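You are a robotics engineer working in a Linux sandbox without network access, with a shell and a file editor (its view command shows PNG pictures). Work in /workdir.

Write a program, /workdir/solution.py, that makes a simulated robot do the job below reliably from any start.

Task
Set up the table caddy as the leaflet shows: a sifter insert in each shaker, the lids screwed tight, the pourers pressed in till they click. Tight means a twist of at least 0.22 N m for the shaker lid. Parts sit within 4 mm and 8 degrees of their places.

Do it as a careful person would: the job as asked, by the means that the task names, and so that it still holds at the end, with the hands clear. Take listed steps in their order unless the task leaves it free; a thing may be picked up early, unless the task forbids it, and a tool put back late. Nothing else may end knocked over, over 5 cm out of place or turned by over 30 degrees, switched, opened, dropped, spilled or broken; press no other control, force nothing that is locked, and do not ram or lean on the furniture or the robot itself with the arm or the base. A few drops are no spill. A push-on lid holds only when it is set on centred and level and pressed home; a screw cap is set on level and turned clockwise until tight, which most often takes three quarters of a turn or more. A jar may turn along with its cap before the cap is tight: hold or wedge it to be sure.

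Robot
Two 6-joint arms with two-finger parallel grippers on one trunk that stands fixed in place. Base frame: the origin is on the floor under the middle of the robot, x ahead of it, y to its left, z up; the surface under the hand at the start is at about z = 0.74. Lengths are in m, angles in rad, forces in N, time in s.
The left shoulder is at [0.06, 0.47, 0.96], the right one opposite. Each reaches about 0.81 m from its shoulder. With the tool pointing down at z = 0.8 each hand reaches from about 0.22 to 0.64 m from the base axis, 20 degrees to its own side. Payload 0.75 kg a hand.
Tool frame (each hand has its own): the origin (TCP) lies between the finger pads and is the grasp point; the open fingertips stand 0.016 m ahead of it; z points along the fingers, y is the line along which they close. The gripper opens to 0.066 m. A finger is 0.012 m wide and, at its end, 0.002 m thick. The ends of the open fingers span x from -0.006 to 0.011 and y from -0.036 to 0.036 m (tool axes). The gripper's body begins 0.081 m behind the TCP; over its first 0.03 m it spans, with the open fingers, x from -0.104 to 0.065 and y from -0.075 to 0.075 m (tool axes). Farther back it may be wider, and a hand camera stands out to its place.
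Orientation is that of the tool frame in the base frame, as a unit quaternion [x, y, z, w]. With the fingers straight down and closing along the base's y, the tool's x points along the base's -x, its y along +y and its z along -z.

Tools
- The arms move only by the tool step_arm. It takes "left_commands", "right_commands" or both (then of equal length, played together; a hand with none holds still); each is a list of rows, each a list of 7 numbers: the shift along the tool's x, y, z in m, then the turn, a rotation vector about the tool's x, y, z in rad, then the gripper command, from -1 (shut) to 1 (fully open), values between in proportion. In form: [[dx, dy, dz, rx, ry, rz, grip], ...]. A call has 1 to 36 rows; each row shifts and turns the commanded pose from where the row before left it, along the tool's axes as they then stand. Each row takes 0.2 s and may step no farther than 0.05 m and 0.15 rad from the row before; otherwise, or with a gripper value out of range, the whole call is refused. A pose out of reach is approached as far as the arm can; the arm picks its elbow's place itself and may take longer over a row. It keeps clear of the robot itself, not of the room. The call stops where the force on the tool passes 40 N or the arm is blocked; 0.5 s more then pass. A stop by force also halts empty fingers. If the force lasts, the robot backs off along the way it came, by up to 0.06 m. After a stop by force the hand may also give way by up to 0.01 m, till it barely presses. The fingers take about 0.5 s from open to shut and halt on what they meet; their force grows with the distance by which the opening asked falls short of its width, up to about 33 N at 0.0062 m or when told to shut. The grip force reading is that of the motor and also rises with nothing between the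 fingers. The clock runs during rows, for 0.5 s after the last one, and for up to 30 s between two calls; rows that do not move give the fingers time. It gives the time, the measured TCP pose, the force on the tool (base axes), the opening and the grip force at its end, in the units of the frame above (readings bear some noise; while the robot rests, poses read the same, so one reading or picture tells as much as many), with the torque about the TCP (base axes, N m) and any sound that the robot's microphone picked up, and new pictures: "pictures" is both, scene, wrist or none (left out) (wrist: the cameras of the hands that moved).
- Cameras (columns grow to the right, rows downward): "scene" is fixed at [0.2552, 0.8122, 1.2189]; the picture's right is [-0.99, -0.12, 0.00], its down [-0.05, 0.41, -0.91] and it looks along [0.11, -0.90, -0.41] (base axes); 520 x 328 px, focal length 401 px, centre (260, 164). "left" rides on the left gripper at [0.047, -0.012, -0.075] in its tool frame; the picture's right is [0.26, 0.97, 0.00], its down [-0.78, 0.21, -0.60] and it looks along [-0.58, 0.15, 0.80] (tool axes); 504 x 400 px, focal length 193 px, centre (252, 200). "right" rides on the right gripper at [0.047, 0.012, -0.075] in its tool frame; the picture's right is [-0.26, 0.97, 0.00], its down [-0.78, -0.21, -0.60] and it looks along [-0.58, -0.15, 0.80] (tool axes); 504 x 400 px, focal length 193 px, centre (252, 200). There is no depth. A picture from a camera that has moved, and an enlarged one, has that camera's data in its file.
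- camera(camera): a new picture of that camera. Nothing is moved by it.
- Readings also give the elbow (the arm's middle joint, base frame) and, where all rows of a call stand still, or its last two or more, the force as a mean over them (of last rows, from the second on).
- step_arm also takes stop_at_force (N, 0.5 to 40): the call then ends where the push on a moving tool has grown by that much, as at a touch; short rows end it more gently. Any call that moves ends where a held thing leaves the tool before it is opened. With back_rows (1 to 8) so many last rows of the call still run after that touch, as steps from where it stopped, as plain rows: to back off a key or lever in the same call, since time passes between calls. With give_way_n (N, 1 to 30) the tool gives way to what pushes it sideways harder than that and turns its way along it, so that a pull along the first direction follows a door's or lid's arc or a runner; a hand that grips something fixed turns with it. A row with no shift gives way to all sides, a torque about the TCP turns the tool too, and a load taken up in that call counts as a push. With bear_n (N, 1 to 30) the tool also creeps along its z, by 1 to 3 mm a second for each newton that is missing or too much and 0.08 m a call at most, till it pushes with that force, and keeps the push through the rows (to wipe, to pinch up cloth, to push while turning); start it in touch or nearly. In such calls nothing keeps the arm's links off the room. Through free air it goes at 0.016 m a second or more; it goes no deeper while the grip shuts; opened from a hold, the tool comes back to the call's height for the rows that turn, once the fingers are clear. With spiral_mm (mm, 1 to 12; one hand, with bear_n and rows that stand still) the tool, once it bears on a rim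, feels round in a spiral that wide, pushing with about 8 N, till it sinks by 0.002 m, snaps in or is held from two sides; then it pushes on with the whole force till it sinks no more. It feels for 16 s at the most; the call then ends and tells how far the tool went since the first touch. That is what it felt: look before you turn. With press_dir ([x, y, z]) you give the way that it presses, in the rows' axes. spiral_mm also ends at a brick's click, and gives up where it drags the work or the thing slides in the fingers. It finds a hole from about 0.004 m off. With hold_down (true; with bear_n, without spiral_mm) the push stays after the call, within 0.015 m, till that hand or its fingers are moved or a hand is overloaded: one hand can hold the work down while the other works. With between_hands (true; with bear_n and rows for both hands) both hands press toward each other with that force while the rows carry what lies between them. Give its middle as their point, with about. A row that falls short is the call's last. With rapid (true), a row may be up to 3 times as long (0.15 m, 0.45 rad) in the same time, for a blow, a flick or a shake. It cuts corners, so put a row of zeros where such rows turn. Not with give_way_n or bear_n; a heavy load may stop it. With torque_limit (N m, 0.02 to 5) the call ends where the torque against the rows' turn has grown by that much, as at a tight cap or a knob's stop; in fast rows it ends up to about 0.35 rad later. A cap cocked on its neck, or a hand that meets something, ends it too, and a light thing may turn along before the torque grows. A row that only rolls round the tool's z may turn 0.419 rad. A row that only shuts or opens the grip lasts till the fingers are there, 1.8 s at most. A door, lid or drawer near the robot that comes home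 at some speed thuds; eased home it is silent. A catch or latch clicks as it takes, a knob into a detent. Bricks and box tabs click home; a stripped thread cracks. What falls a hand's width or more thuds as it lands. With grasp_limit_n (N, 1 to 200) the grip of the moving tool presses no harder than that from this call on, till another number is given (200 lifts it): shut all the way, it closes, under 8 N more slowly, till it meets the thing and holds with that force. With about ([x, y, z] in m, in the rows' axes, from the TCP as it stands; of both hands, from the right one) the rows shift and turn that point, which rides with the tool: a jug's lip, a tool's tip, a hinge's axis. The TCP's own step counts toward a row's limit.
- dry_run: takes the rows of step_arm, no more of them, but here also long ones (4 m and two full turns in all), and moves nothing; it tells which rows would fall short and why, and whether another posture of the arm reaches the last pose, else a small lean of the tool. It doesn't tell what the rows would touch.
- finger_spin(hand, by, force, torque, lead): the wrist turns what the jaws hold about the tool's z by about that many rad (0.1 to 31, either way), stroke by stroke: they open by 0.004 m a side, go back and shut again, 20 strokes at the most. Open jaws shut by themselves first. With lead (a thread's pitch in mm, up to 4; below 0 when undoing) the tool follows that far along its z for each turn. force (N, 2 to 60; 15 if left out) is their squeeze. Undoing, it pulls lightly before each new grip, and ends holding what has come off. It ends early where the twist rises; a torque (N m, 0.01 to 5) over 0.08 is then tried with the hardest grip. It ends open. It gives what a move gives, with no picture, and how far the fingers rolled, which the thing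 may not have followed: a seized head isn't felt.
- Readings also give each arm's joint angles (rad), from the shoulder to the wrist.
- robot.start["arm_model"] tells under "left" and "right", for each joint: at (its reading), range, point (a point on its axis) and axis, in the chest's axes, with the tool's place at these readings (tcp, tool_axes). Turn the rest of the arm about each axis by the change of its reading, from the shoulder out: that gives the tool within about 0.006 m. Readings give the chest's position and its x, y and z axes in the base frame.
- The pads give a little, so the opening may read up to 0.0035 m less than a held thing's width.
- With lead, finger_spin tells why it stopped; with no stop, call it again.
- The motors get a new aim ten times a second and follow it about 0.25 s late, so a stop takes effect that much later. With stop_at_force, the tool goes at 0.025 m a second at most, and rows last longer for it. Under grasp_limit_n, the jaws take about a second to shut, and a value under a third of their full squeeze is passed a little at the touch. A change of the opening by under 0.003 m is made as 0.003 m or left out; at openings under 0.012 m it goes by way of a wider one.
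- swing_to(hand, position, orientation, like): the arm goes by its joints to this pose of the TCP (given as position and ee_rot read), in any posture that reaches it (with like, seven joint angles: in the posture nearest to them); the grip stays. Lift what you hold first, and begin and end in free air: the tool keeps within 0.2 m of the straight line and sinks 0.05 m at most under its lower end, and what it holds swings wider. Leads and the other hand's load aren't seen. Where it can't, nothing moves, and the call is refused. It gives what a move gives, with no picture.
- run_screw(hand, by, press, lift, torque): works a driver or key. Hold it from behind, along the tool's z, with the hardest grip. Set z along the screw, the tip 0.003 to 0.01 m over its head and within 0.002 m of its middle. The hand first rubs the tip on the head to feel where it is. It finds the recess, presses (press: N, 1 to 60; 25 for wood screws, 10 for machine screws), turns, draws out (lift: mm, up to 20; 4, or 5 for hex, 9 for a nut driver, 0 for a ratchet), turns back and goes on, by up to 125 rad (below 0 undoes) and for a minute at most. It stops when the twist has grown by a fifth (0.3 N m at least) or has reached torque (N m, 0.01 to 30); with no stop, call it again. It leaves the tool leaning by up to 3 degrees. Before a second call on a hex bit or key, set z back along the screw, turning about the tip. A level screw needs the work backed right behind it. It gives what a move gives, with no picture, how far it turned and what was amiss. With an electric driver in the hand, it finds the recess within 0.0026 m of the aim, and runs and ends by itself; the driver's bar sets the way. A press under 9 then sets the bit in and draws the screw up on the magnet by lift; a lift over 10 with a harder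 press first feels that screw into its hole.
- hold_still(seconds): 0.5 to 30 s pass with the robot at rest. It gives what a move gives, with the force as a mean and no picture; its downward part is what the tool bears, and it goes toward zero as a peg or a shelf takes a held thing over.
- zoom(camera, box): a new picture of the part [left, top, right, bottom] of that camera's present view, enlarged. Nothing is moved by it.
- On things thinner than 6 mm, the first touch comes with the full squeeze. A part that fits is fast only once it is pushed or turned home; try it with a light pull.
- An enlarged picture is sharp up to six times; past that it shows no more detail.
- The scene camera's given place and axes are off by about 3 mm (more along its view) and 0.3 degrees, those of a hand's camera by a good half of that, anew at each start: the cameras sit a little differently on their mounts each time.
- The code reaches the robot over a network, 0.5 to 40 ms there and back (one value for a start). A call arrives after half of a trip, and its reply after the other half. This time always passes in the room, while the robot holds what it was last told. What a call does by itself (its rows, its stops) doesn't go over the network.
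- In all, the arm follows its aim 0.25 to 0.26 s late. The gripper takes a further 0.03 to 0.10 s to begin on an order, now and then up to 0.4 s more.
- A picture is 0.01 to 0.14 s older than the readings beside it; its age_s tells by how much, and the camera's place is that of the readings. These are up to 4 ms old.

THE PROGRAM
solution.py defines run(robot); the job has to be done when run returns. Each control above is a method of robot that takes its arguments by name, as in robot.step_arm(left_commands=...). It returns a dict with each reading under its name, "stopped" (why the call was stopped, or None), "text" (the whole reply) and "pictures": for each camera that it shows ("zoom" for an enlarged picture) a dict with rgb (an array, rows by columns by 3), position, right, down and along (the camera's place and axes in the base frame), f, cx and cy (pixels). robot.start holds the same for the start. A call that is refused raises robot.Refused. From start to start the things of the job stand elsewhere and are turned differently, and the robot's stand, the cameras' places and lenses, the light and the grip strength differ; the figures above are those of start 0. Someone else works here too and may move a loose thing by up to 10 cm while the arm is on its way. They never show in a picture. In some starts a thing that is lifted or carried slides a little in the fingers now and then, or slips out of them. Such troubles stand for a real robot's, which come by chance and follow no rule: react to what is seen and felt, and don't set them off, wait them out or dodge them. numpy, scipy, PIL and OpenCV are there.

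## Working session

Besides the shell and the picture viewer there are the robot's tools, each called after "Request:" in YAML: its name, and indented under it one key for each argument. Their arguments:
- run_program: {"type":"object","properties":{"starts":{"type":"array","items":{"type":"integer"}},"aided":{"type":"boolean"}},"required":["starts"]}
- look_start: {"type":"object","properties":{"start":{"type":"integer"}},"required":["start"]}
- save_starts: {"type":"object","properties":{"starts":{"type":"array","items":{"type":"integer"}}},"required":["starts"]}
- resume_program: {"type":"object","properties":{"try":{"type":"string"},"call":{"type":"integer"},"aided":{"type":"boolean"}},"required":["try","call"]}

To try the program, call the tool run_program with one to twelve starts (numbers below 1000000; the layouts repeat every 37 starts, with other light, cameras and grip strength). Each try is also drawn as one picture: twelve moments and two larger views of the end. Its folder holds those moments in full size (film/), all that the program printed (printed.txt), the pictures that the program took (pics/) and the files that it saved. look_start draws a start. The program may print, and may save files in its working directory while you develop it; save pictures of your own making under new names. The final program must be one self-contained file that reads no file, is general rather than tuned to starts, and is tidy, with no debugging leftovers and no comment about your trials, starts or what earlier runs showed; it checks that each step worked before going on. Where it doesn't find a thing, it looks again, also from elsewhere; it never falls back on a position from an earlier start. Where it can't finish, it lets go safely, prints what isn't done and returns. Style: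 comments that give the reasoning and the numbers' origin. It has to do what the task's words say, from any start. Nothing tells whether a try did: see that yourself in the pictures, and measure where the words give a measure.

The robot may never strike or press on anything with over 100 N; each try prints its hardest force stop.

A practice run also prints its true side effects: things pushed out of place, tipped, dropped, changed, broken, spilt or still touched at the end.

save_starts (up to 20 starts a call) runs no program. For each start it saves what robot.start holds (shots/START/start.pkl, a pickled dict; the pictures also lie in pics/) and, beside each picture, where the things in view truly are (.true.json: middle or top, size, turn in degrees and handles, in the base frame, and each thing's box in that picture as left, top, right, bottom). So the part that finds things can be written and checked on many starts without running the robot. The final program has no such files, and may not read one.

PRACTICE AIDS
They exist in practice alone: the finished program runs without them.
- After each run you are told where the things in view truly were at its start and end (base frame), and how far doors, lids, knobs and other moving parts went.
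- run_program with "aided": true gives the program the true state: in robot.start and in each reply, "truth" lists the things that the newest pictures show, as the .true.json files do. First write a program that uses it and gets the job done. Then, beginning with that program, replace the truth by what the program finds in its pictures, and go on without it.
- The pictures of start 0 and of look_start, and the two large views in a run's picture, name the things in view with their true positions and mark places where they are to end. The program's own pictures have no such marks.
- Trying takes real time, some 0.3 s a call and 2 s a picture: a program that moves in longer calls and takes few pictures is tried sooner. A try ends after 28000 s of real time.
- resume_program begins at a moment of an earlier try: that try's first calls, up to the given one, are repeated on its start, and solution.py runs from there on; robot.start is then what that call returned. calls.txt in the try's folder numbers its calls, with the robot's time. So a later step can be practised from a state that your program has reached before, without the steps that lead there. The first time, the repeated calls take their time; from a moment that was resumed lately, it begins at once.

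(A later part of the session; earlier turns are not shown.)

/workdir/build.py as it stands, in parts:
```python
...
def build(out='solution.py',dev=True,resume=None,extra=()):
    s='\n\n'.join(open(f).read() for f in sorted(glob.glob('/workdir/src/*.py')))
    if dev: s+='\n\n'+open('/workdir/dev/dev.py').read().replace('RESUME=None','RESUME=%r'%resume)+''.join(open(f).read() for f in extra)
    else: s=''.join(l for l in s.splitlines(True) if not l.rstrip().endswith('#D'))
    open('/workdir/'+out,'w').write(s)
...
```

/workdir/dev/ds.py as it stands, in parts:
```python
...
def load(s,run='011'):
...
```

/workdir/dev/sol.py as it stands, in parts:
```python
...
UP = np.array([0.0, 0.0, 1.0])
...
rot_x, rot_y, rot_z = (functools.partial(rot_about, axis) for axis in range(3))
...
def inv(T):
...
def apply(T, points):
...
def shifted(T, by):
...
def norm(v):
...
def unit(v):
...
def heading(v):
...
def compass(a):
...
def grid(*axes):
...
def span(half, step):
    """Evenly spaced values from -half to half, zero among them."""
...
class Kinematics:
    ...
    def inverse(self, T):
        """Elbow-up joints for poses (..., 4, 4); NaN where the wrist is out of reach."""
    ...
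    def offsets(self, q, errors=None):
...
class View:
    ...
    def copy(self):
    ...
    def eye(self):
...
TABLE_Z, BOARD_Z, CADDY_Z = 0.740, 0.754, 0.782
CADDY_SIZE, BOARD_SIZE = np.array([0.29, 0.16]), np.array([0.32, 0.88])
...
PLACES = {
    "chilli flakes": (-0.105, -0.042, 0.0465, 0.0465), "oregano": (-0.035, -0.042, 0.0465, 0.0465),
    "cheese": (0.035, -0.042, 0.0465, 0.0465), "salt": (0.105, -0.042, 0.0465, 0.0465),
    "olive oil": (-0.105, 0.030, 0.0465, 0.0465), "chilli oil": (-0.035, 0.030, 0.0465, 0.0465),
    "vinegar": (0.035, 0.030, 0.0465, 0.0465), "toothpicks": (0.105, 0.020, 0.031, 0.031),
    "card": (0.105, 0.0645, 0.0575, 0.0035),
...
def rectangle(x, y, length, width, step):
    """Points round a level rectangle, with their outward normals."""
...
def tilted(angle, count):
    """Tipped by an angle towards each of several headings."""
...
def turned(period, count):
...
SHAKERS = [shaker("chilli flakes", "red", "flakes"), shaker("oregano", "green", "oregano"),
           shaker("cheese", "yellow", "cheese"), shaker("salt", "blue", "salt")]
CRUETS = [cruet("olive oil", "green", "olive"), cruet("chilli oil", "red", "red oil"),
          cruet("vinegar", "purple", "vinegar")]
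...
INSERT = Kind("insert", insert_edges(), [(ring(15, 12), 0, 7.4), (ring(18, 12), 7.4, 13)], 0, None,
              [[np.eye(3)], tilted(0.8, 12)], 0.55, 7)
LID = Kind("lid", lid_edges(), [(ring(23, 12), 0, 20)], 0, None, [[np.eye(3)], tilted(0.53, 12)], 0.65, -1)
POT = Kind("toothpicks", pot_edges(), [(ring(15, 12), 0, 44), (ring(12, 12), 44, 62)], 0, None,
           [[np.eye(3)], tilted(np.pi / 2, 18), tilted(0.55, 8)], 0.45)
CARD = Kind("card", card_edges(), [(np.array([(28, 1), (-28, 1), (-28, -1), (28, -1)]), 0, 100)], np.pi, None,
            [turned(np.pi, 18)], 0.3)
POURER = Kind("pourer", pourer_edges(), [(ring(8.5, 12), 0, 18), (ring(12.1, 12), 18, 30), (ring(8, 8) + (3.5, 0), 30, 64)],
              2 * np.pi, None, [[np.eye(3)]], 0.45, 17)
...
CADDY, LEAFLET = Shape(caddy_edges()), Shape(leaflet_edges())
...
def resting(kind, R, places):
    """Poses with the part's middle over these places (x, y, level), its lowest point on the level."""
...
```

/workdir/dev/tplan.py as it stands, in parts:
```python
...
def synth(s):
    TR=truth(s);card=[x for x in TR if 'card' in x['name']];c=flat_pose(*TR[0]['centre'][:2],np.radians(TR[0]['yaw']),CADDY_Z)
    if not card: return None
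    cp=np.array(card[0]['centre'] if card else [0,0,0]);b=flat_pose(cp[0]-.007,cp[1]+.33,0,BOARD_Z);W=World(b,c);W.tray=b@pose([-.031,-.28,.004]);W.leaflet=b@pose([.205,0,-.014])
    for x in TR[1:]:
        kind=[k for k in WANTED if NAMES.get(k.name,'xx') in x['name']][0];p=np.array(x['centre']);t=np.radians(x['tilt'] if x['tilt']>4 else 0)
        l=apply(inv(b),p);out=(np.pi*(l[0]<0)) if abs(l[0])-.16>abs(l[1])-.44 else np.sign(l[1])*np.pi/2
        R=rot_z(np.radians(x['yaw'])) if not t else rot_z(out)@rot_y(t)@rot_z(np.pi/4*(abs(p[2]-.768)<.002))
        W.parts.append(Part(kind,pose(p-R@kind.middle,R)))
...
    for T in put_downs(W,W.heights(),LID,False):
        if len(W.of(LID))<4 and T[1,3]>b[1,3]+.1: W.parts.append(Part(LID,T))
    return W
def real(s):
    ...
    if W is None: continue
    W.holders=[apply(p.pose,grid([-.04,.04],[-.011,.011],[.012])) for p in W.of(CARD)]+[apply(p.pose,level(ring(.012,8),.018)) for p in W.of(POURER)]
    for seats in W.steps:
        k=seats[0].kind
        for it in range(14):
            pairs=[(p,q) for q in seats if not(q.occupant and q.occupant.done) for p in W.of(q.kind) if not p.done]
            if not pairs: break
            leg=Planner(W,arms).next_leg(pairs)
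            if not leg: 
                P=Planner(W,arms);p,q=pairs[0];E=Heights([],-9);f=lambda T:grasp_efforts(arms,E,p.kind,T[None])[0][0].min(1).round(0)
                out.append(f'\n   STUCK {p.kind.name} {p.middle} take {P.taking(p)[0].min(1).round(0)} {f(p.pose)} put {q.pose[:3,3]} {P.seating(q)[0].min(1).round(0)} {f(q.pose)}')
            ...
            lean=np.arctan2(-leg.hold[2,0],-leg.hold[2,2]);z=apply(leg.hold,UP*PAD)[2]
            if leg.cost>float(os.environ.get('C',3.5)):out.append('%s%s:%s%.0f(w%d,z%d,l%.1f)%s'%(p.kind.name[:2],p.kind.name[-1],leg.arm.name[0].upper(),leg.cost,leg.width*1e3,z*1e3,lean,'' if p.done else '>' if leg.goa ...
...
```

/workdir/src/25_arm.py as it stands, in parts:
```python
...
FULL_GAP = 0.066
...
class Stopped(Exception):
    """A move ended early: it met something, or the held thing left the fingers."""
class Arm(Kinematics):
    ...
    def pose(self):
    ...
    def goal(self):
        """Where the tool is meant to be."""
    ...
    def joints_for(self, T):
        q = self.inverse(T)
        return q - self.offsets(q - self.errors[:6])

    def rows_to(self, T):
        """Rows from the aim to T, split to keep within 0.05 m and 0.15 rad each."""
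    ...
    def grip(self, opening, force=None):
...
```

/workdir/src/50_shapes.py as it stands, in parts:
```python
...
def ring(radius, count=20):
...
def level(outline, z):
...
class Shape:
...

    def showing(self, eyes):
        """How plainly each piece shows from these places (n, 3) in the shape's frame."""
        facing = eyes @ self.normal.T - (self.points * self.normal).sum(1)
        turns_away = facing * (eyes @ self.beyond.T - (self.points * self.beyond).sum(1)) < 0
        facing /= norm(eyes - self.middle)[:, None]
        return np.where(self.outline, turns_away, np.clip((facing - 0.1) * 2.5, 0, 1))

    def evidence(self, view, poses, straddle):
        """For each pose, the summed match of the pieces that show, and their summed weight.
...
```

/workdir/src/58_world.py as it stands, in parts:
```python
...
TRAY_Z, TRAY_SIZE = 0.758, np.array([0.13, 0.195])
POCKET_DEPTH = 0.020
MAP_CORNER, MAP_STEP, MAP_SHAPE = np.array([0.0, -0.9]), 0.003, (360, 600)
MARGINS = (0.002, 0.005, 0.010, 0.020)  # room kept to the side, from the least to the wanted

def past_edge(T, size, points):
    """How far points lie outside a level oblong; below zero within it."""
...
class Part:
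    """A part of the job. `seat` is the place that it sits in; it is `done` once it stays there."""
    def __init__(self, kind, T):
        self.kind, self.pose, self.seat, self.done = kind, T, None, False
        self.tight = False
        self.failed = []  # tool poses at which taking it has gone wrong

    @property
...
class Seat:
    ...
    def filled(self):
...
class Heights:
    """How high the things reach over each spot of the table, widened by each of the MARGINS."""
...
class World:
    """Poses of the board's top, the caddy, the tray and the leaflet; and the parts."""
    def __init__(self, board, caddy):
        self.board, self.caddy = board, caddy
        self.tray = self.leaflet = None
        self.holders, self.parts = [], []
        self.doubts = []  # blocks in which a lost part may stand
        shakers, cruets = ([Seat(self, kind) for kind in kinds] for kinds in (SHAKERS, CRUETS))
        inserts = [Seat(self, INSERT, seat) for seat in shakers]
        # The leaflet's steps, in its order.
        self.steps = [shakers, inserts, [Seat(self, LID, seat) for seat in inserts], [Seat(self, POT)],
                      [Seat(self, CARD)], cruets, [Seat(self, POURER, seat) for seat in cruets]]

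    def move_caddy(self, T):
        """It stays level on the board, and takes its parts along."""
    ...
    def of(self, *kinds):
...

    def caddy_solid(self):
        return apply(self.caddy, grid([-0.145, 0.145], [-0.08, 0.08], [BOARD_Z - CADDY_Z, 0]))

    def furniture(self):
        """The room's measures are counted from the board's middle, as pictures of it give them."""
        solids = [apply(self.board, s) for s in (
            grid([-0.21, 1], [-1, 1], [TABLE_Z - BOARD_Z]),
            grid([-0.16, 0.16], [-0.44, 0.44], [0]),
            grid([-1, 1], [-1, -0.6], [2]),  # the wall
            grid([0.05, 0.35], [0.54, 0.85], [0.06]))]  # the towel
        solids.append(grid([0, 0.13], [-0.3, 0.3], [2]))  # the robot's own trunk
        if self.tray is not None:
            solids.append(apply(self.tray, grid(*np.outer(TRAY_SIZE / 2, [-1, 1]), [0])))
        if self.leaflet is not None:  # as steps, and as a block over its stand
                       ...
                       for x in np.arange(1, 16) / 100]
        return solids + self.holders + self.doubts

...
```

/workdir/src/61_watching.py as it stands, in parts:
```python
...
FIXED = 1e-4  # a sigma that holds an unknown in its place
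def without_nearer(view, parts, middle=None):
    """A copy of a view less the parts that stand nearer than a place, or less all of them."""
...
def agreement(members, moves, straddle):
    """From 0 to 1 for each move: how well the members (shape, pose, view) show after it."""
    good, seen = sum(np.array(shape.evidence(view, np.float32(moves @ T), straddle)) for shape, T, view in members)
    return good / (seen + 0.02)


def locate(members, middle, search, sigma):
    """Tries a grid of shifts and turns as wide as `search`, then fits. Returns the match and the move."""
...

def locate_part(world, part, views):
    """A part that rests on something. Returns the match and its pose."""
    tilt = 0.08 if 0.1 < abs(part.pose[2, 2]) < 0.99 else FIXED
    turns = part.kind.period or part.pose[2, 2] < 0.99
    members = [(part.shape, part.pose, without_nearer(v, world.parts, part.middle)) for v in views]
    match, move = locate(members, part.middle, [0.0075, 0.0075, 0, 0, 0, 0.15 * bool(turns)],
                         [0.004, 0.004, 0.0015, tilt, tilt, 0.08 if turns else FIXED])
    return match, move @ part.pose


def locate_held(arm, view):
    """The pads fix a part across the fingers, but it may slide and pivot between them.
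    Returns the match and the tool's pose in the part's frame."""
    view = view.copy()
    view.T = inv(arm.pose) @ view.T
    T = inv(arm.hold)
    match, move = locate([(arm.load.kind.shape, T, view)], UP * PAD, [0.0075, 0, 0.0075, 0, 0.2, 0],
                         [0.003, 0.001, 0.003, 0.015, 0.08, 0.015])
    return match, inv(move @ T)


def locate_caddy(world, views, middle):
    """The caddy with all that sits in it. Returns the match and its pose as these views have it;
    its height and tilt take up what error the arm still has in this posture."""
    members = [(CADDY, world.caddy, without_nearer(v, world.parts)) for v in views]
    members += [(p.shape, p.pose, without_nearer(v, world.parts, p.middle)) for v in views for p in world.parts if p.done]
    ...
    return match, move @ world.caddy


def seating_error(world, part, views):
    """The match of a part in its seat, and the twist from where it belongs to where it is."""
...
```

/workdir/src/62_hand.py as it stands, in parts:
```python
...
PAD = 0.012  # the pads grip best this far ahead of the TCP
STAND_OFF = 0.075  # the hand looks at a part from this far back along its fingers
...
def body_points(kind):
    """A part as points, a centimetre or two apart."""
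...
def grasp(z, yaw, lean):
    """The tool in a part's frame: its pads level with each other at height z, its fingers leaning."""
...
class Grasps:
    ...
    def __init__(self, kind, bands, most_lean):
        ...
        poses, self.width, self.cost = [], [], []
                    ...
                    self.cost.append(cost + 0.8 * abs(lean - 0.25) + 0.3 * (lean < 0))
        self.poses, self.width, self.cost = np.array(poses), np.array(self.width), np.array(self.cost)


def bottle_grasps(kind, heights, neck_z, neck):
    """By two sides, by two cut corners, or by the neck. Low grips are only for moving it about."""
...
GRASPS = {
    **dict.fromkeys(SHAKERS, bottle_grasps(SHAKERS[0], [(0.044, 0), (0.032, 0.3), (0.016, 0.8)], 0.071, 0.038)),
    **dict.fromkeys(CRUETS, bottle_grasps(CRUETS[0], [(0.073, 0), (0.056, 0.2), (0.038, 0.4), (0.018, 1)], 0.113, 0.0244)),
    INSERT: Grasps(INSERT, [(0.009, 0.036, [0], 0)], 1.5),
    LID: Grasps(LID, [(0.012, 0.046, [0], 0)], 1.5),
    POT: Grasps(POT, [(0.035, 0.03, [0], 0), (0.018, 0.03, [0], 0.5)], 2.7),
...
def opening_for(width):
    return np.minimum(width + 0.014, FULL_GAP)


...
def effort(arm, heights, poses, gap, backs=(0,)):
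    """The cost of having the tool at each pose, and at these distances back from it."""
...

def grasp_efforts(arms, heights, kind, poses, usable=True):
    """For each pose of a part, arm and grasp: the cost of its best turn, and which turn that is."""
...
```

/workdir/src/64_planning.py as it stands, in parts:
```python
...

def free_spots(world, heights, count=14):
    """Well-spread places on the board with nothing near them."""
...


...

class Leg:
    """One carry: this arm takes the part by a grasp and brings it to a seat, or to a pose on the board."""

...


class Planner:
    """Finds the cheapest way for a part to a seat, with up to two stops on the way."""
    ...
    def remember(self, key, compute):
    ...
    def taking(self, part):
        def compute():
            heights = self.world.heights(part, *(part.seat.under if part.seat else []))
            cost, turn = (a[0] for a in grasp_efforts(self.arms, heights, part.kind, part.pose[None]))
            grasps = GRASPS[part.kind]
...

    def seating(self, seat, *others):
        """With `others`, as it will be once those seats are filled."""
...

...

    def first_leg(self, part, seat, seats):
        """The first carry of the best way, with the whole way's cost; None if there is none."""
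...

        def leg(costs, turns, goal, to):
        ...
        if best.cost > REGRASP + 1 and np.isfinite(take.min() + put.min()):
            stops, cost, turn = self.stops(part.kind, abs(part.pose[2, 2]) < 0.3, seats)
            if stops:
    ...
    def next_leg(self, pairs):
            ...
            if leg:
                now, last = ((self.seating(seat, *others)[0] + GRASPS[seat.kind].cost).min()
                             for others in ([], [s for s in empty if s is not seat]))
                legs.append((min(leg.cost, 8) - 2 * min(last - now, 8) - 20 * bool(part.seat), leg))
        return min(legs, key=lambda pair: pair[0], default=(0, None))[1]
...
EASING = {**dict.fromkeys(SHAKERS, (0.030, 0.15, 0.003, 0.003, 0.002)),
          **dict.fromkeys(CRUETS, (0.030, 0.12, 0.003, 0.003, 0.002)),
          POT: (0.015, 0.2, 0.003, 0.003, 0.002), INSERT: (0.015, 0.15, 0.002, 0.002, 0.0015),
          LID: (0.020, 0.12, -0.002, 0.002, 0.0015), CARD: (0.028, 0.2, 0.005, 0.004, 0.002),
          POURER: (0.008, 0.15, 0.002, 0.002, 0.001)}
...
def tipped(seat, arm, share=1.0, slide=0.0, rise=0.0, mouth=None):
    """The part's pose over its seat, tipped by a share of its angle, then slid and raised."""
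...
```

```bash
cd /workdir; export OMP_NUM_THREADS=1 OPENBLAS_NUM_THREADS=1; cp -r src src_037; cat > dev/ed.py <<'E'
def sub(f,a,b):
    f='/workdir/src/'+f;s=open(f).read();assert s.count(a)==1,(f,a,s.count(a));open(f,'w').write(s.replace(a,b))
def cut(f,a,b,new):
    "replace from a up to (not including) b; b=None: to the end"
    f='/workdir/src/'+f;s=open(f).read();assert s.count(a)==1,(f,a,s.count(a));i=s.index(a);j=len(s) if b is None else s.index(b,i+1);open(f,'w').write(s[:i]+new+s[j:])
E
cd dev; python3 - <<'E'
from ed import *
# arm
sub('25_arm.py','''        q = self.inverse(T)
        return q - self.offsets(q - self.errors[:6])''','''        q = self.inverse(T)
        if not np.isfinite(q).all():
            raise Stopped("out of reach")
        return q - self.offsets(q - self.errors[:6])''')
# shapes
sub('50_shapes.py','''    def showing(self, eyes):''','''    def squeezed(self, way, share):
        twin = copy.copy(self)
        twin.points = np.float32(self.points - np.outer(self.points @ way, way) * (1 - share))
        return twin

    def showing(self, eyes):''')
# world
sub('58_world.py','''        self.tight = False
        self.failed = []  # tool poses at which taking it has gone wrong
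''','''        self.turned, self.tight = 0.0, False  # for a lid
        self.failed = []  # tool poses at which taking it has gone wrong
        self.trusted = False  # whether a search has shown it where a close look did not
''')
sub('58_world.py','''        self.holders, self.parts = [], []
''','''        self.first_caddy = caddy
        self.holders, self.parts = [], []  # holders: (kind, the pose of a part that stands in it)
''')
cut('58_world.py','    def caddy_solid(self):','    def furniture','''    def is_free(self, name):
        return not any(p.seat and p.seat.name == name for p in self.parts)

    def caddy_solid(self, top=0.0):
        return apply(self.caddy, grid([-0.145, 0.145], [-0.08, 0.08], [BOARD_Z - CADDY_Z, top]))

''')
cut('58_world.py','        return solids + self.holders + self.doubts',None,'''        return solids + [apply(T, HOLDERS[kind]) for kind, T in self.holders] + self.doubts

    def heights(self, *without, caddy_top=0.0):
        return Heights(self.furniture() + [self.caddy_solid(caddy_top)]
                       + [s for p in self.parts if p not in without for s in p.solids], self.board[1, 3] - 0.545)
''')
sub('58_world.py','''POCKET_DEPTH = 0.020
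''','''POCKET_DEPTH = 0.020
HOLDERS = {CARD: grid([-0.04, 0.04], [-0.011, 0.011], [0.012]), POURER: level(ring(0.012, 8), 0.018)}  # on the tray
''')
# watching
cut('61_watching.py','def locate_part(','def locate_caddy','''def locate_part(world, part, views):
    """A part that rests on something. Returns the match and its pose."""
    leans = 0.1 < abs(part.pose[2, 2]) < 0.99
    turns = bool(part.kind.period) or part.pose[2, 2] < 0.99
    members = [(part.shape, part.pose, without_nearer(v, world.parts, part.middle)) for v in views]
    tips = 0.15 * leans * abs(part.pose[:2, 0]).round() * (part.kind is CARD)  # about its foot, in a wide pocket
    match, move = locate(members, part.middle, [0.0075, 0.0075, 0, *tips, 0.15 * turns],
                         [0.004, 0.004, 0.001, *[0.08 if leans else FIXED] * 2, 0.08 if turns else FIXED])
    return match, move @ part.pose


def locate_held(arm, view, widen=1):
    """The pads fix a part across the fingers, but it may slide and pivot between them.
    Returns the match and the tool's pose in the part's frame."""
    view = view.copy()
    view.T = inv(arm.pose) @ view.T
    T, shape = inv(arm.hold), arm.load.kind.shape
    if arm.load.kind is POURER:  # its rubber gives
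        shape = shape.squeezed(T[1, :3], min(arm.gap / arm.width, 1))
    match, move = locate([(shape, T, view)], UP * PAD, np.multiply([0.0075, 0, 0.0075, 0, 0.2, 0], widen),
                         [0.003 * widen, 0.001, 0.003 * widen, 0.015, 0.08 * widen, 0.015])
    return match, inv(move @ T)


''')
sub('61_watching.py','''def seating_error(''','''def find_caddy(world, views, middle):
    """For a caddy that may have slid by 0.1 m and turned. Returns the match and its pose.
    A shift by one pocket looks much alike, so the best few places are compared with its parts in it."""
    last = world.caddy
    tries = grid(span(0.11, 0.005), span(0.11, 0.005), span(0.4, 0.05))
    poses = pose(last[:3, 3] + tries * [1, 1, 0], rot_z(tries[:, 2] + heading(last[:, 0])))
    scores, found = CADDY.match(views, poses, 0.005), []
    for _ in range(3):
        k = scores.argmax()
        world.move_caddy(poses[k])
        found.append(locate_caddy(world, views, middle))
        scores[norm(tries - tries[k]) < 0.06] = 0
    world.move_caddy(last)
    return max(found, key=lambda f: f[0])


def seating_error(''')
sub('61_watching.py','''    good, seen = sum(np.array(shape.evidence(view, np.float32(moves @ T), straddle)) for shape, T, view in members)
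''','''    good, seen = np.hstack([sum(np.array(shape.evidence(view, np.float32(some @ T), straddle)) for shape, T, view in members)
                            for some in np.array_split(moves, len(moves) // 600 + 1)])
''')
# hand
sub('62_hand.py','''        self.poses, self.width, self.cost = np.array(poses), np.array(self.width), np.array(self.cost)
''','''        self.poses, self.width, self.cost = np.array(poses), np.array(self.width), np.array(self.cost)
        # At a seat, a hand that leans far sees little, and its camera comes close to the neighbours.
        self.seat_cost = 10 * np.maximum(np.arccos(-self.poses[:, 0, 2, 2].clip(-1, 1)) - 0.6, 0)
''')
sub('62_hand.py','''    return np.minimum(width + 0.014, FULL_GAP)
''','''    return np.clip(width + 0.014, 0.026, FULL_GAP)


def grips(kind, width, gap):
    """Whether this gap is right for a grip. The pads give by 3.5 mm, a pourer's rubber by 9 mm more."""
    return max(width - (0.012 if kind is POURER else 0.0045), 0.0004) < gap < width + 0.003
''')
cut('62_hand.py','def grasp_efforts(',None,'''def grasp_efforts(arms, heights, kind, poses, usable=True, backs=(0, 0.02, 0.045, STAND_OFF)):
    """The cost for each pose of a part, arm, grasp and turn of that grasp."""
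    grasps = GRASPS[kind]
    cost = np.full((len(poses), len(arms)) + grasps.poses.shape[:2], np.inf, np.float32)
    usable = np.broadcast_to(usable, cost.shape[1:3])
    for a, arm in enumerate(arms):
        for width in np.unique(grasps.width):
            g = np.flatnonzero((grasps.width == width) & usable[a])
            for k in range(0, len(poses) if len(g) else 0, 16):
                tools = poses[k:k + 16, None, None] @ grasps.poses[g]
                some = np.full(tools.shape[:3], np.inf)
                down = tools[..., 2, 2] < 0.1
                some[down] = effort(arm, heights, tools[down], opening_for(width), backs)
                cost[k:k + 16, a, g] = some
    return cost


def cheapest(cost):
    """Of each grasp's turns: the least cost, and which turn has it."""
    return cost.min(-1), cost.argmin(-1)
''')
# planning
f='64_planning.py'
cut(f,'def free_spots(','class Leg','''def free_spots(heights, radius, count):
    """Places on the board with nothing within a radius: roomy ones, and spread all over it."""
    clear = (abs(heights.plain - BOARD_Z) < 0.001).reshape(MAP_SHAPE)
    room = cv2.distanceTransform(clear.astype(np.uint8), cv2.DIST_L2, 5) * MAP_STEP
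    places = level(MAP_CORNER + (np.argwhere(room > radius) + 0.5) * MAP_STEP, BOARD_Z)
    room, apart, spots = room[room > radius], np.full(len(places), 0.1), []
    while len(spots) < count and apart.max(initial=0) > 0.03:
        spots.append(places[(apart * np.minimum(room, 0.07) * (apart > 0.03)).argmax()])
        apart = np.minimum(apart, norm(places - spots[-1]))
    return np.array(spots).reshape(-1, 3)


def put_downs(world, heights, kind, stance=None):
    """Poses in which a part can wait, upright unless a stance is given. Small parts can also wait on
    the caddy, which often takes up all the room that both hands reach."""
    pockets = [world.caddy @ pose([*PLACES[k.name][:2], -POCKET_DEPTH]) for k in CRUETS if world.is_free(k.name)]
    upright, more = stance is None, []
    if kind is CARD and upright:  # from corner to corner of a pocket, leaning on its rim
        poses = [T @ pose(R=R @ rot_z(np.pi / 4) @ rot_x(0.19)) for T in pockets for R in turned(2 * np.pi, 4)]
        return np.reshape(poses, (-1, 4, 4))
    if kind is POURER and upright:
        poses = [T @ pose(R=R) for k, T in world.holders if k is POURER for R in turned(2 * np.pi, 12)
                 if all(norm(p.pose[:3, 3] - T[:3, 3]) > 0.015 for p in world.of(POURER))]
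        return np.reshape(poses, (-1, 4, 4))
    if kind is POT and upright:
        more = pockets
    if kind in (LID, INSERT) and upright:  # where the walls between the pockets meet the back wall
        more = [world.caddy @ pose([x, 0.06, 0]) for x in (-0.07, 0, 0.07)]
    stance = turned(kind.period or 1, 4 if kind.period else 1) if upright else stance
    spots = free_spots(heights, norm(kind.hull[:, :2]).max() + 0.005, 20 if kind.period else 40)
    poses = np.vstack([resting(kind, R, spots) for R in stance])
    poses = poses[[past_edge(world.board, BOARD_SIZE, apply(T, kind.hull)).max() < -0.006 for T in poses]]
    more = np.reshape(more, (-1, 4, 4))
    return np.vstack([poses[heights.room(poses, body_points(kind), -0.002) > 1],
                      more[heights.room(more, body_points(kind), -POCKET_DEPTH - 0.002) > 1]])


''')
sub(f,'''cost, turn = (a[0] for a in grasp_efforts(self.arms, heights, part.kind, part.pose[None]))''','''cost, turn = cheapest(grasp_efforts(self.arms, heights, part.kind, part.pose[None])[0])''')
cut(f,'    def seating(self','    def first_leg','''    def seat_efforts(self, seat, heights, turn=np.eye(4)):
        """The hand needs room at the seat, and also while the part is tipped on its way in."""
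        cost = grasp_efforts(self.arms, heights, seat.kind, (seat.pose @ turn)[None])[0]
        for a, arm in enumerate(self.arms):
            T = tipped(seat, arm, rise=-EASING[seat.kind][3]) @ turn
            cost[a] = np.maximum(cost[a], grasp_efforts([arm], heights, seat.kind, T[None], backs=(0,))[0, 0])
        return cost + GRASPS[seat.kind].seat_cost[:, None]

    def seating(self, seat, *others):
        """With `others`, as it will be once those seats are filled."""
        def compute():
            extra = [Part(s.kind, s.pose) for s in others]
            self.world.parts += extra
            heights = self.world.heights(*seat.under)
            del self.world.parts[len(self.world.parts) - len(extra):]
            return cheapest(self.seat_efforts(seat, heights))
        return self.remember((seat, others), compute)

    def least(self, seat, *others):
        return (self.seating(seat, *others)[0] + GRASPS[seat.kind].cost).min()

    def stops(self, part, seats):
        """Poses to set a part down at, the seat of each if any, and their grasps' costs and turns."""
        kind, lying = part.kind, abs(part.pose[2, 2]) < 0.3
        rolled = lying and kind.period == np.pi / 2 and abs(part.pose[2, :2]).min() > 0.4

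        def compute():
            heights, poses = self.world.heights(), []
            # A lying part may first have to be turned round, to be taken from its top end.
            for stance in [None] + lying * [[R @ rot_z(np.pi / 4 * rolled) for R in tilted(np.pi / 2, 12)]]:
                poses += list(put_downs(self.world, heights, kind, stance))
            stops, cost = [(T, None) for T in poses], grasp_efforts(self.arms, heights, kind, np.reshape(poses, (-1, 4, 4)))
            for seat in seats if kind is POURER else []:  # it can wait loosely in any cruet, turned any way
                heights, turns = self.world.heights(*seat.under), [pose(R=R) for R in turned(2 * np.pi, 12)]
                stops += [(seat.pose @ turn, seat) for turn in turns]
                cost = np.vstack([cost, [self.seat_efforts(seat, heights, turn) for turn in turns]])
            return stops, *cheapest(cost)
        return self.remember((id(GRASPS[kind]), lying, rolled), compute)

''')
sub(f,'self.stops(part.kind, abs(part.pose[2, 2]) < 0.3, seats)','self.stops(part, seats)')
sub(f,'''                now, last = ((self.seating(seat, *others)[0] + GRASPS[seat.kind].cost).min()
                             for others in ([], [s for s in empty if s is not seat]))
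''','''                now, last = self.least(seat), self.least(seat, *(s for s in empty if s is not seat))
''')
sub(f,'LID: (0.020, 0.12, -0.002, 0.002, 0.0015)','LID: (0.020, 0.2, -0.002, 0.006, 0.0015)')
open('/workdir/src/'+f,'a').write('''

def seats_cost(world, arms, caddy):
    """What the empty seats will cost, each in its turn, with the caddy at this pose."""
    model, costs = World(world.board, caddy), []
    model.leaflet = world.leaflet
    for seats, real_seats in zip(model.steps, world.steps):
        costs += [Planner(model, arms).least(seat) for seat, real in zip(seats, real_seats) if not real.filled]
        for seat in seats:
            model.parts.append(Part(seat.kind, seat.pose))
            model.parts[-1].seat = seat
    return np.minimum(costs, 30)


def wall_grasp(world, arms, shift):
    """The cost, arm, tool pose and width for sliding the caddy by a wall between two empty pockets.
    The pull should pass near its middle, or it turns."""
    heights, best = world.heights(caddy_top=-POCKET_DEPTH), (np.inf, None, None, 0)
    for one, other in itertools.combinations([k.name for k in SHAKERS + CRUETS if world.is_free(k.name)], 2):
        a, b = (apply(world.caddy, [*PLACES[name][:2], -0.009]) for name in (one, other))
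        if norm(b - a) < 0.075:
            tools = np.array([pose((a + b) / 2) @ grasp(0, heading(b - a) + side * np.pi / 2, lean)
                              for side in (1, -1) for lean in span(0.6, 0.15)])
            lever = abs(np.cross((a + b) / 2 - world.caddy[:3, 3], unit(shift))[2])
            for arm in arms:
                cost = 60 * lever + 3 * (1 + tools[:, 2, 2]) + np.maximum(
                    *(effort(arm, heights, pose(by) @ tools, 0.04, (0, 0.03, STAND_OFF)) for by in (0 * shift, shift)))
                best = min(best, (cost.min(), arm, tools[cost.argmin()], norm(b - a) - PLACES[one][2]), key=lambda g: g[0])
    return best


def slide_plan(world, arms):
    """At the board's far edge some seats are out of easy reach. Returns the shift that helps most,
    and the grasp for it; or None. The caddy stays within 0.038 m of where it stood."""
    now = seats_cost(world, arms, world.caddy)
    if now.max(initial=0) < 6:
        return None
    heights, best, plan = world.heights(caddy_top=BOARD_Z - CADDY_Z), now.sum() - 4, None
    foot = level(rectangle(0, 0, *CADDY_SIZE, 0.008)[0][:, :2], BOARD_Z - CADDY_Z + 0.003)
    for far, way in grid([0.025, 0.038], np.pi + span(1.2, 0.4)):
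        shift = (world.first_caddy - world.caddy)[:3, 3] + far * compass(way)
        path = pose(np.outer(np.linspace(0.2, 1, 9), shift)) @ world.caddy
        if norm(shift) > 0.012 and heights.room(path, foot).min() > 0:
            cost, *hold = wall_grasp(world, arms, shift)
            if np.isfinite(cost):
                cost = cost / 2 + seats_cost(world, arms, path[-1]).sum()
                if cost < best:
                    best, plan = cost, (shift, *hold)
    return plan
''')
s=open('tplan.py').read()
s=s.replace("put_downs(W,W.heights(),LID,False)","put_downs(W,W.heights(),LID)").replace("T[1,3]>b[1,3]+.1:","T[1,3]>b[1,3]+.2 and all(norm(T[:3,3]-q.middle)>.06 for q in W.parts):")
i=s.index("    W.holders=");j=s.index("\n",i)
s=s[:i]+"    W.holders=[(p.kind,p.pose) for p in W.of(CARD,POURER)]"+s[j:]
s=s.replace("        k=seats[0].kind\n","""        k=seats[0].kind
        if k in(SHAKERS[0],POT):
            sl=slide_plan(W,arms)
            if sl: out.append('SLIDE%s%s'%(k.name[0],(sl[0][:2]*1e3).round()));W.move_caddy(shifted(W.caddy,sl[0]))
""").replace("T[None])[0][0].min(1)","T[None])[0].min((1,2))")
s=s.replace("'' if p.done else '>' if","'' if p.done else '>c' if leg.goal[2,3]>.76 and not .1>leg.goal[2,2] else '>' if")
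open('tplan.py','w').write(s)
E
(C=9 python3 tplan.py 40 45 46 57 61 62 64 65 73 > o1 2>&1 &  C=9 python3 tplan.py 2 7 12 33 13 22 23 24 6 16 4 10 > o2 2>&1; wait); cat o1 o2 | cut -c1-230
```

```text
Traceback (most recent call last):
  File "/workdir/dev/tplan.py", line 33, in <module>
    leg=Planner(W,arms).next_leg(pairs)
  File "/workdir/dev/sol.py", line 1743, in next_leg
    leg = self.first_leg(part, seat, empty) if seat.occupant in (None, part) else None
          ~~~~~~~~~~~~~~^^^^^^^^^^^^^^^^^^^
  File "/workdir/dev/sol.py", line 1726, in first_leg
    stops, cost, turn = self.stops(part, seats)
                        ~~~~~~~~~~^^^^^^^^^^^^^
  File "/workdir/dev/sol.py", line 1709, in stops
    return self.remember((id(GRASPS[kind]), lying, rolled), compute)
           ~~~~~~~~~~~~~^^^^^^^^^^^^^^^^^^^^^^^^^^^^^^^^^^^^^^^^^^^^
  File "/workdir/dev/sol.py", line 1658, in remember
    self.known[key] = compute()
                      ~~~~~~~^^
  File "/workdir/dev/sol.py", line 1701, in compute
    for stance in [None] + lying * [[R @ rot_z(np.pi / 4 * rolled) for R in tilted(np.pi / 2, 12)]]:
                           ~~~~~~^~~~~~~~~~~~~~~~~~~~~~~~~~~~~~~~~~~~~~~~~~~~~~~~~~~~~~~~~~~~~~~~~~
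TypeError: can't multiply sequence by non-int of type 'numpy.bool'
Traceback (most recent call last):
  File "/workdir/dev/tplan.py", line 33, in <module>
    leg=Planner(W,arms).next_leg(pairs)
  File "/workdir/dev/sol.py", line 1743, in next_leg
    leg = self.first_leg(part, seat, empty) if seat.occupant in (None, part) else None
          ~~~~~~~~~~~~~~^^^^^^^^^^^^^^^^^^^
  File "/workdir/dev/sol.py", line 1726, in first_leg
    stops, cost, turn = self.stops(part, seats)
                        ~~~~~~~~~~^^^^^^^^^^^^^
  File "/workdir/dev/sol.py", line 1709, in stops
    return self.remember((id(GRASPS[kind]), lying, rolled), compute)
           ~~~~~~~~~~~~~^^^^^^^^^^^^^^^^^^^^^^^^^^^^^^^^^^^^^^^^^^^^
  File "/workdir/dev/sol.py", line 1658, in remember
    self.known[key] = compute()
                      ~~~~~~~^^
  File "/workdir/dev/sol.py", line 1701, in compute
    for stance in [None] + lying * [[R @ rot_z(np.pi / 4 * rolled) for R in tilted(np.pi / 2, 12)]]:
                           ~~~~~~^~~~~~~~~~~~~~~~~~~~~~~~~~~~~~~~~~~~~~~~~~~~~~~~~~~~~~~~~~~~~~~~~~
TypeError: can't multiply sequence by non-int of type 'numpy.bool'
```

```bash
cd /workdir && ls && wc -l src/*
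```

```text
build.py
dev
lst.py
lst2.py
m.png
m2.png
mk.sh
mont.py
pics
runs
shots
solution.py
src
src_037
start0
   114 src/10_geometry.py
    80 src/20_kinematics.py
   158 src/25_arm.py
   142 src/30_views.py
   162 src/40_calibration.py
   260 src/50_shapes.py
    70 src/55_kinds.py
   157 src/58_world.py
   145 src/60_finding.py
    82 src/61_watching.py
   148 src/62_hand.py
    57 src/63_routes.py
   245 src/64_planning.py
   363 src/70_job.py
  2183 total
```

```bash
cd /workdir && cat build.py && cat dev/dev.py && cat dev/ed.py && cat dev/tplan.py
```

```text
import glob,sys,re
def build(out='solution.py',dev=True,resume=None,extra=()):
    s='\n\n'.join(open(f).read() for f in sorted(glob.glob('/workdir/src/*.py')))
    if dev: s+='\n\n'+open('/workdir/dev/dev.py').read().replace('RESUME=None','RESUME=%r'%resume)+''.join(open(f).read() for f in extra)
    else: s=''.join(l for l in s.splitlines(True) if not l.rstrip().endswith('#D'))
    open('/workdir/'+out,'w').write(s)
if __name__=='__main__':
    build('dev/sol.py');a=sys.argv[1:]
    build('solution.py',a!=['final'],next((x for x in a if '/ck/' in x),None),[x for x in a if x.endswith('.py')])
import pickle,os,sys,io,time,traceback,warnings
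warnings.simplefilter('ignore');cv2.setNumThreads(1)
DEG=np.array([1e3]*3+[57.3]*3)
class Spy:
    def __init__(s,r,n=0): s.r,s.n,s.start,s.Refused,s.t,s.pics=r,n,r.start,r.Refused,0,0
    def __getattr__(s,k):
        def f(**a):
            s.n+=1;o=getattr(s.r,k)(**a);s.t=o.get('time',s.t);s.pics+=k in('camera','zoom')
            if o.get('stopped') or o.get('heard'): note('!!',k,o.get('stopped'),o.get('heard'))
            return o
        return f
def fmt(x):
    if isinstance(x,np.ndarray): return '['+' '.join(('%.3f' if abs(x).max()<1 and len(x)==3 else '%.1f')%v for v in x)+']'
    return '%.4g'%x if isinstance(x,(float,np.floating)) else str(x)
def note(*a):
    if SPY: open('log.txt','a').write('%d %.0f '%(SPY.n,SPY.t)+' '.join(map(fmt,a))+'\n')
SPY=None
class Pk(pickle.Pickler):
    def persistent_id(s,o): return o.name if isinstance(o,Kind) else 'robot' if isinstance(o,Spy) else ('cls',o.__name__) if isinstance(o,type) and o.__name__ in('Job','Arm','World','Part','Seat') else None
class Up(pickle.Unpickler):
    def persistent_load(s,i): return SPY if i=='robot' else globals()[i[1]] if isinstance(i,tuple) else next(k for k in WANTED if k.name==i)
def checkpoint(job):
    if SPY:
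        os.makedirs('ck',exist_ok=True);Pk(open('ck/%d'%SPY.n,'wb')).dump(job);note('ck cpu %.0f'%time.process_time())
def loadck(f): return Up(open(f,'rb')).load()
RESUME=None
def run(robot):
    global SPY
    SPY=Spy(robot)
    try:
        if RESUME: SPY.n=int(RESUME.split('/')[-1]);job=loadck('/workdir/runs/'+RESUME)
        else: job=Job(SPY)
        job.work()
    except Exception as e: print('EXC',repr(e),[(f.name,f.lineno) for f in traceback.extract_tb(e.__traceback__)][1:][-5:]);note('EXC',traceback.format_exc())
    print('t',SPY.t,'cpu %.0f'%time.process_time(),*[l.strip()[:70]+';' for l in open('log.txt') if 'TROUBLE' in l][:8])
def sub(f,a,b):
    f='/workdir/src/'+f;s=open(f).read();assert s.count(a)==1,(f,a,s.count(a));open(f,'w').write(s.replace(a,b))
def cut(f,a,b,new):
    "replace from a up to (not including) b; b=None: to the end"
    f='/workdir/src/'+f;s=open(f).read();assert s.count(a)==1,(f,a,s.count(a));i=s.index(a);j=len(s) if b is None else s.index(b,i+1);open(f,'w').write(s[:i]+new+s[j:])
from viz import *
import os,time,warnings;warnings.simplefilter('ignore')
NAMES={'chilli flakes':'chilli flakes shaker','oregano':'oregano','cheese':'cheese','salt':'salt','olive oil':'olive','chilli oil':'chilli oil','vinegar':'vinegar','insert':'insert','lid':'lid','toothpicks':'pot','card':'card'}
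def synth(s):
    TR=truth(s);card=[x for x in TR if 'card' in x['name']];c=flat_pose(*TR[0]['centre'][:2],np.radians(TR[0]['yaw']),CADDY_Z)
    if not card: return None
    cp=np.array(card[0]['centre'] if card else [0,0,0]);b=flat_pose(cp[0]-.007,cp[1]+.33,0,BOARD_Z);W=World(b,c);W.tray=b@pose([-.031,-.28,.004]);W.leaflet=b@pose([.205,0,-.014])
    for x in TR[1:]:
        kind=[k for k in WANTED if NAMES.get(k.name,'xx') in x['name']][0];p=np.array(x['centre']);t=np.radians(x['tilt'] if x['tilt']>4 else 0)
        l=apply(inv(b),p);out=(np.pi*(l[0]<0)) if abs(l[0])-.16>abs(l[1])-.44 else np.sign(l[1])*np.pi/2
        R=rot_z(np.radians(x['yaw'])) if not t else rot_z(out)@rot_y(t)@rot_z(np.pi/4*(abs(p[2]-.768)<.002))
        W.parts.append(Part(kind,pose(p-R@kind.middle,R)))
    for y in(-.07,0,.07): W.parts.append(Part(POURER,W.tray@pose([-.046,y,0],rot_z(-np.pi/2))))
    for T in put_downs(W,W.heights(),LID):
        if len(W.of(LID))<4 and T[1,3]>b[1,3]+.2 and all(norm(T[:3,3]-q.middle)>.06 for q in W.parts): W.parts.append(Part(LID,T))
    return W
def real(s):
    b,c,t,l,F=pickle.load(open(f'found{s}.pkl','rb'));W=World(b,c);W.tray=t;W.leaflet=l;W.parts=[Part(KN[n],pose(T[:3,3],t[:3,:3]@rot_z(-np.pi/2)) if n=='pourer' else T) for n,T in F];return W
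if __name__=='__main__':
  st=pickle.load(open('/workdir/shots/0/start.pkl','rb'));arms=[Kinematics(h,st) for h in('left','right')]
  for s in map(int,sys.argv[1:]):
    W=real(s) if s>36 else synth(s);t=time.process_time();out=[]
    if W is None: continue
    W.holders=[(p.kind,p.pose) for p in W.of(CARD,POURER)]
    for seats in W.steps:
        k=seats[0].kind
        if k in(SHAKERS[0],POT):
            sl=slide_plan(W,arms)
            if sl: out.append('SLIDE%s%s'%(k.name[0],(sl[0][:2]*1e3).round()));W.move_caddy(shifted(W.caddy,sl[0]))
        for it in range(14):
            pairs=[(p,q) for q in seats if not(q.occupant and q.occupant.done) for p in W.of(q.kind) if not p.done]
            if not pairs: break
            leg=Planner(W,arms).next_leg(pairs)
            if not leg: 
                P=Planner(W,arms);p,q=pairs[0];E=Heights([],-9);f=lambda T:grasp_efforts(arms,E,p.kind,T[None])[0].min((1,2)).round(0)
                out.append(f'\n   STUCK {p.kind.name} {p.middle} take {P.taking(p)[0].min(1).round(0)} {f(p.pose)} put {q.pose[:3,3]} {P.seating(q)[0].min(1).round(0)} {f(q.pose)}')
                for p,q in pairs:
                    if not p.done and not q.occupant: p.pose=q.pose;p.seat=q;p.done=True
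                break
            p=leg.part;p.pose=leg.goal;p.seat=leg.seat;p.done=bool(leg.seat) and (k is not POURER or norm(leg.goal[:3,0]-W.caddy[:3,0])<.01)
            lean=np.arctan2(-leg.hold[2,0],-leg.hold[2,2]);z=apply(leg.hold,UP*PAD)[2]
            if leg.cost>float(os.environ.get('C',3.5)):out.append('%s%s:%s%.0f(w%d,z%d,l%.1f)%s'%(p.kind.name[:2],p.kind.name[-1],leg.arm.name[0].upper(),leg.cost,leg.width*1e3,z*1e3,lean,'' if p.done else '>c' if leg.goal[2,3]>.76 and not .1>leg.goal[2,2] else '>' if leg.goal[2,2]>.9 else '>_'))
    print(s,'c %.2f %.2f %d'%(*W.caddy[:2,3],np.degrees(heading(W.caddy[:,1]))),'%ds'%(time.process_time()-t),*out,flush=True)
```

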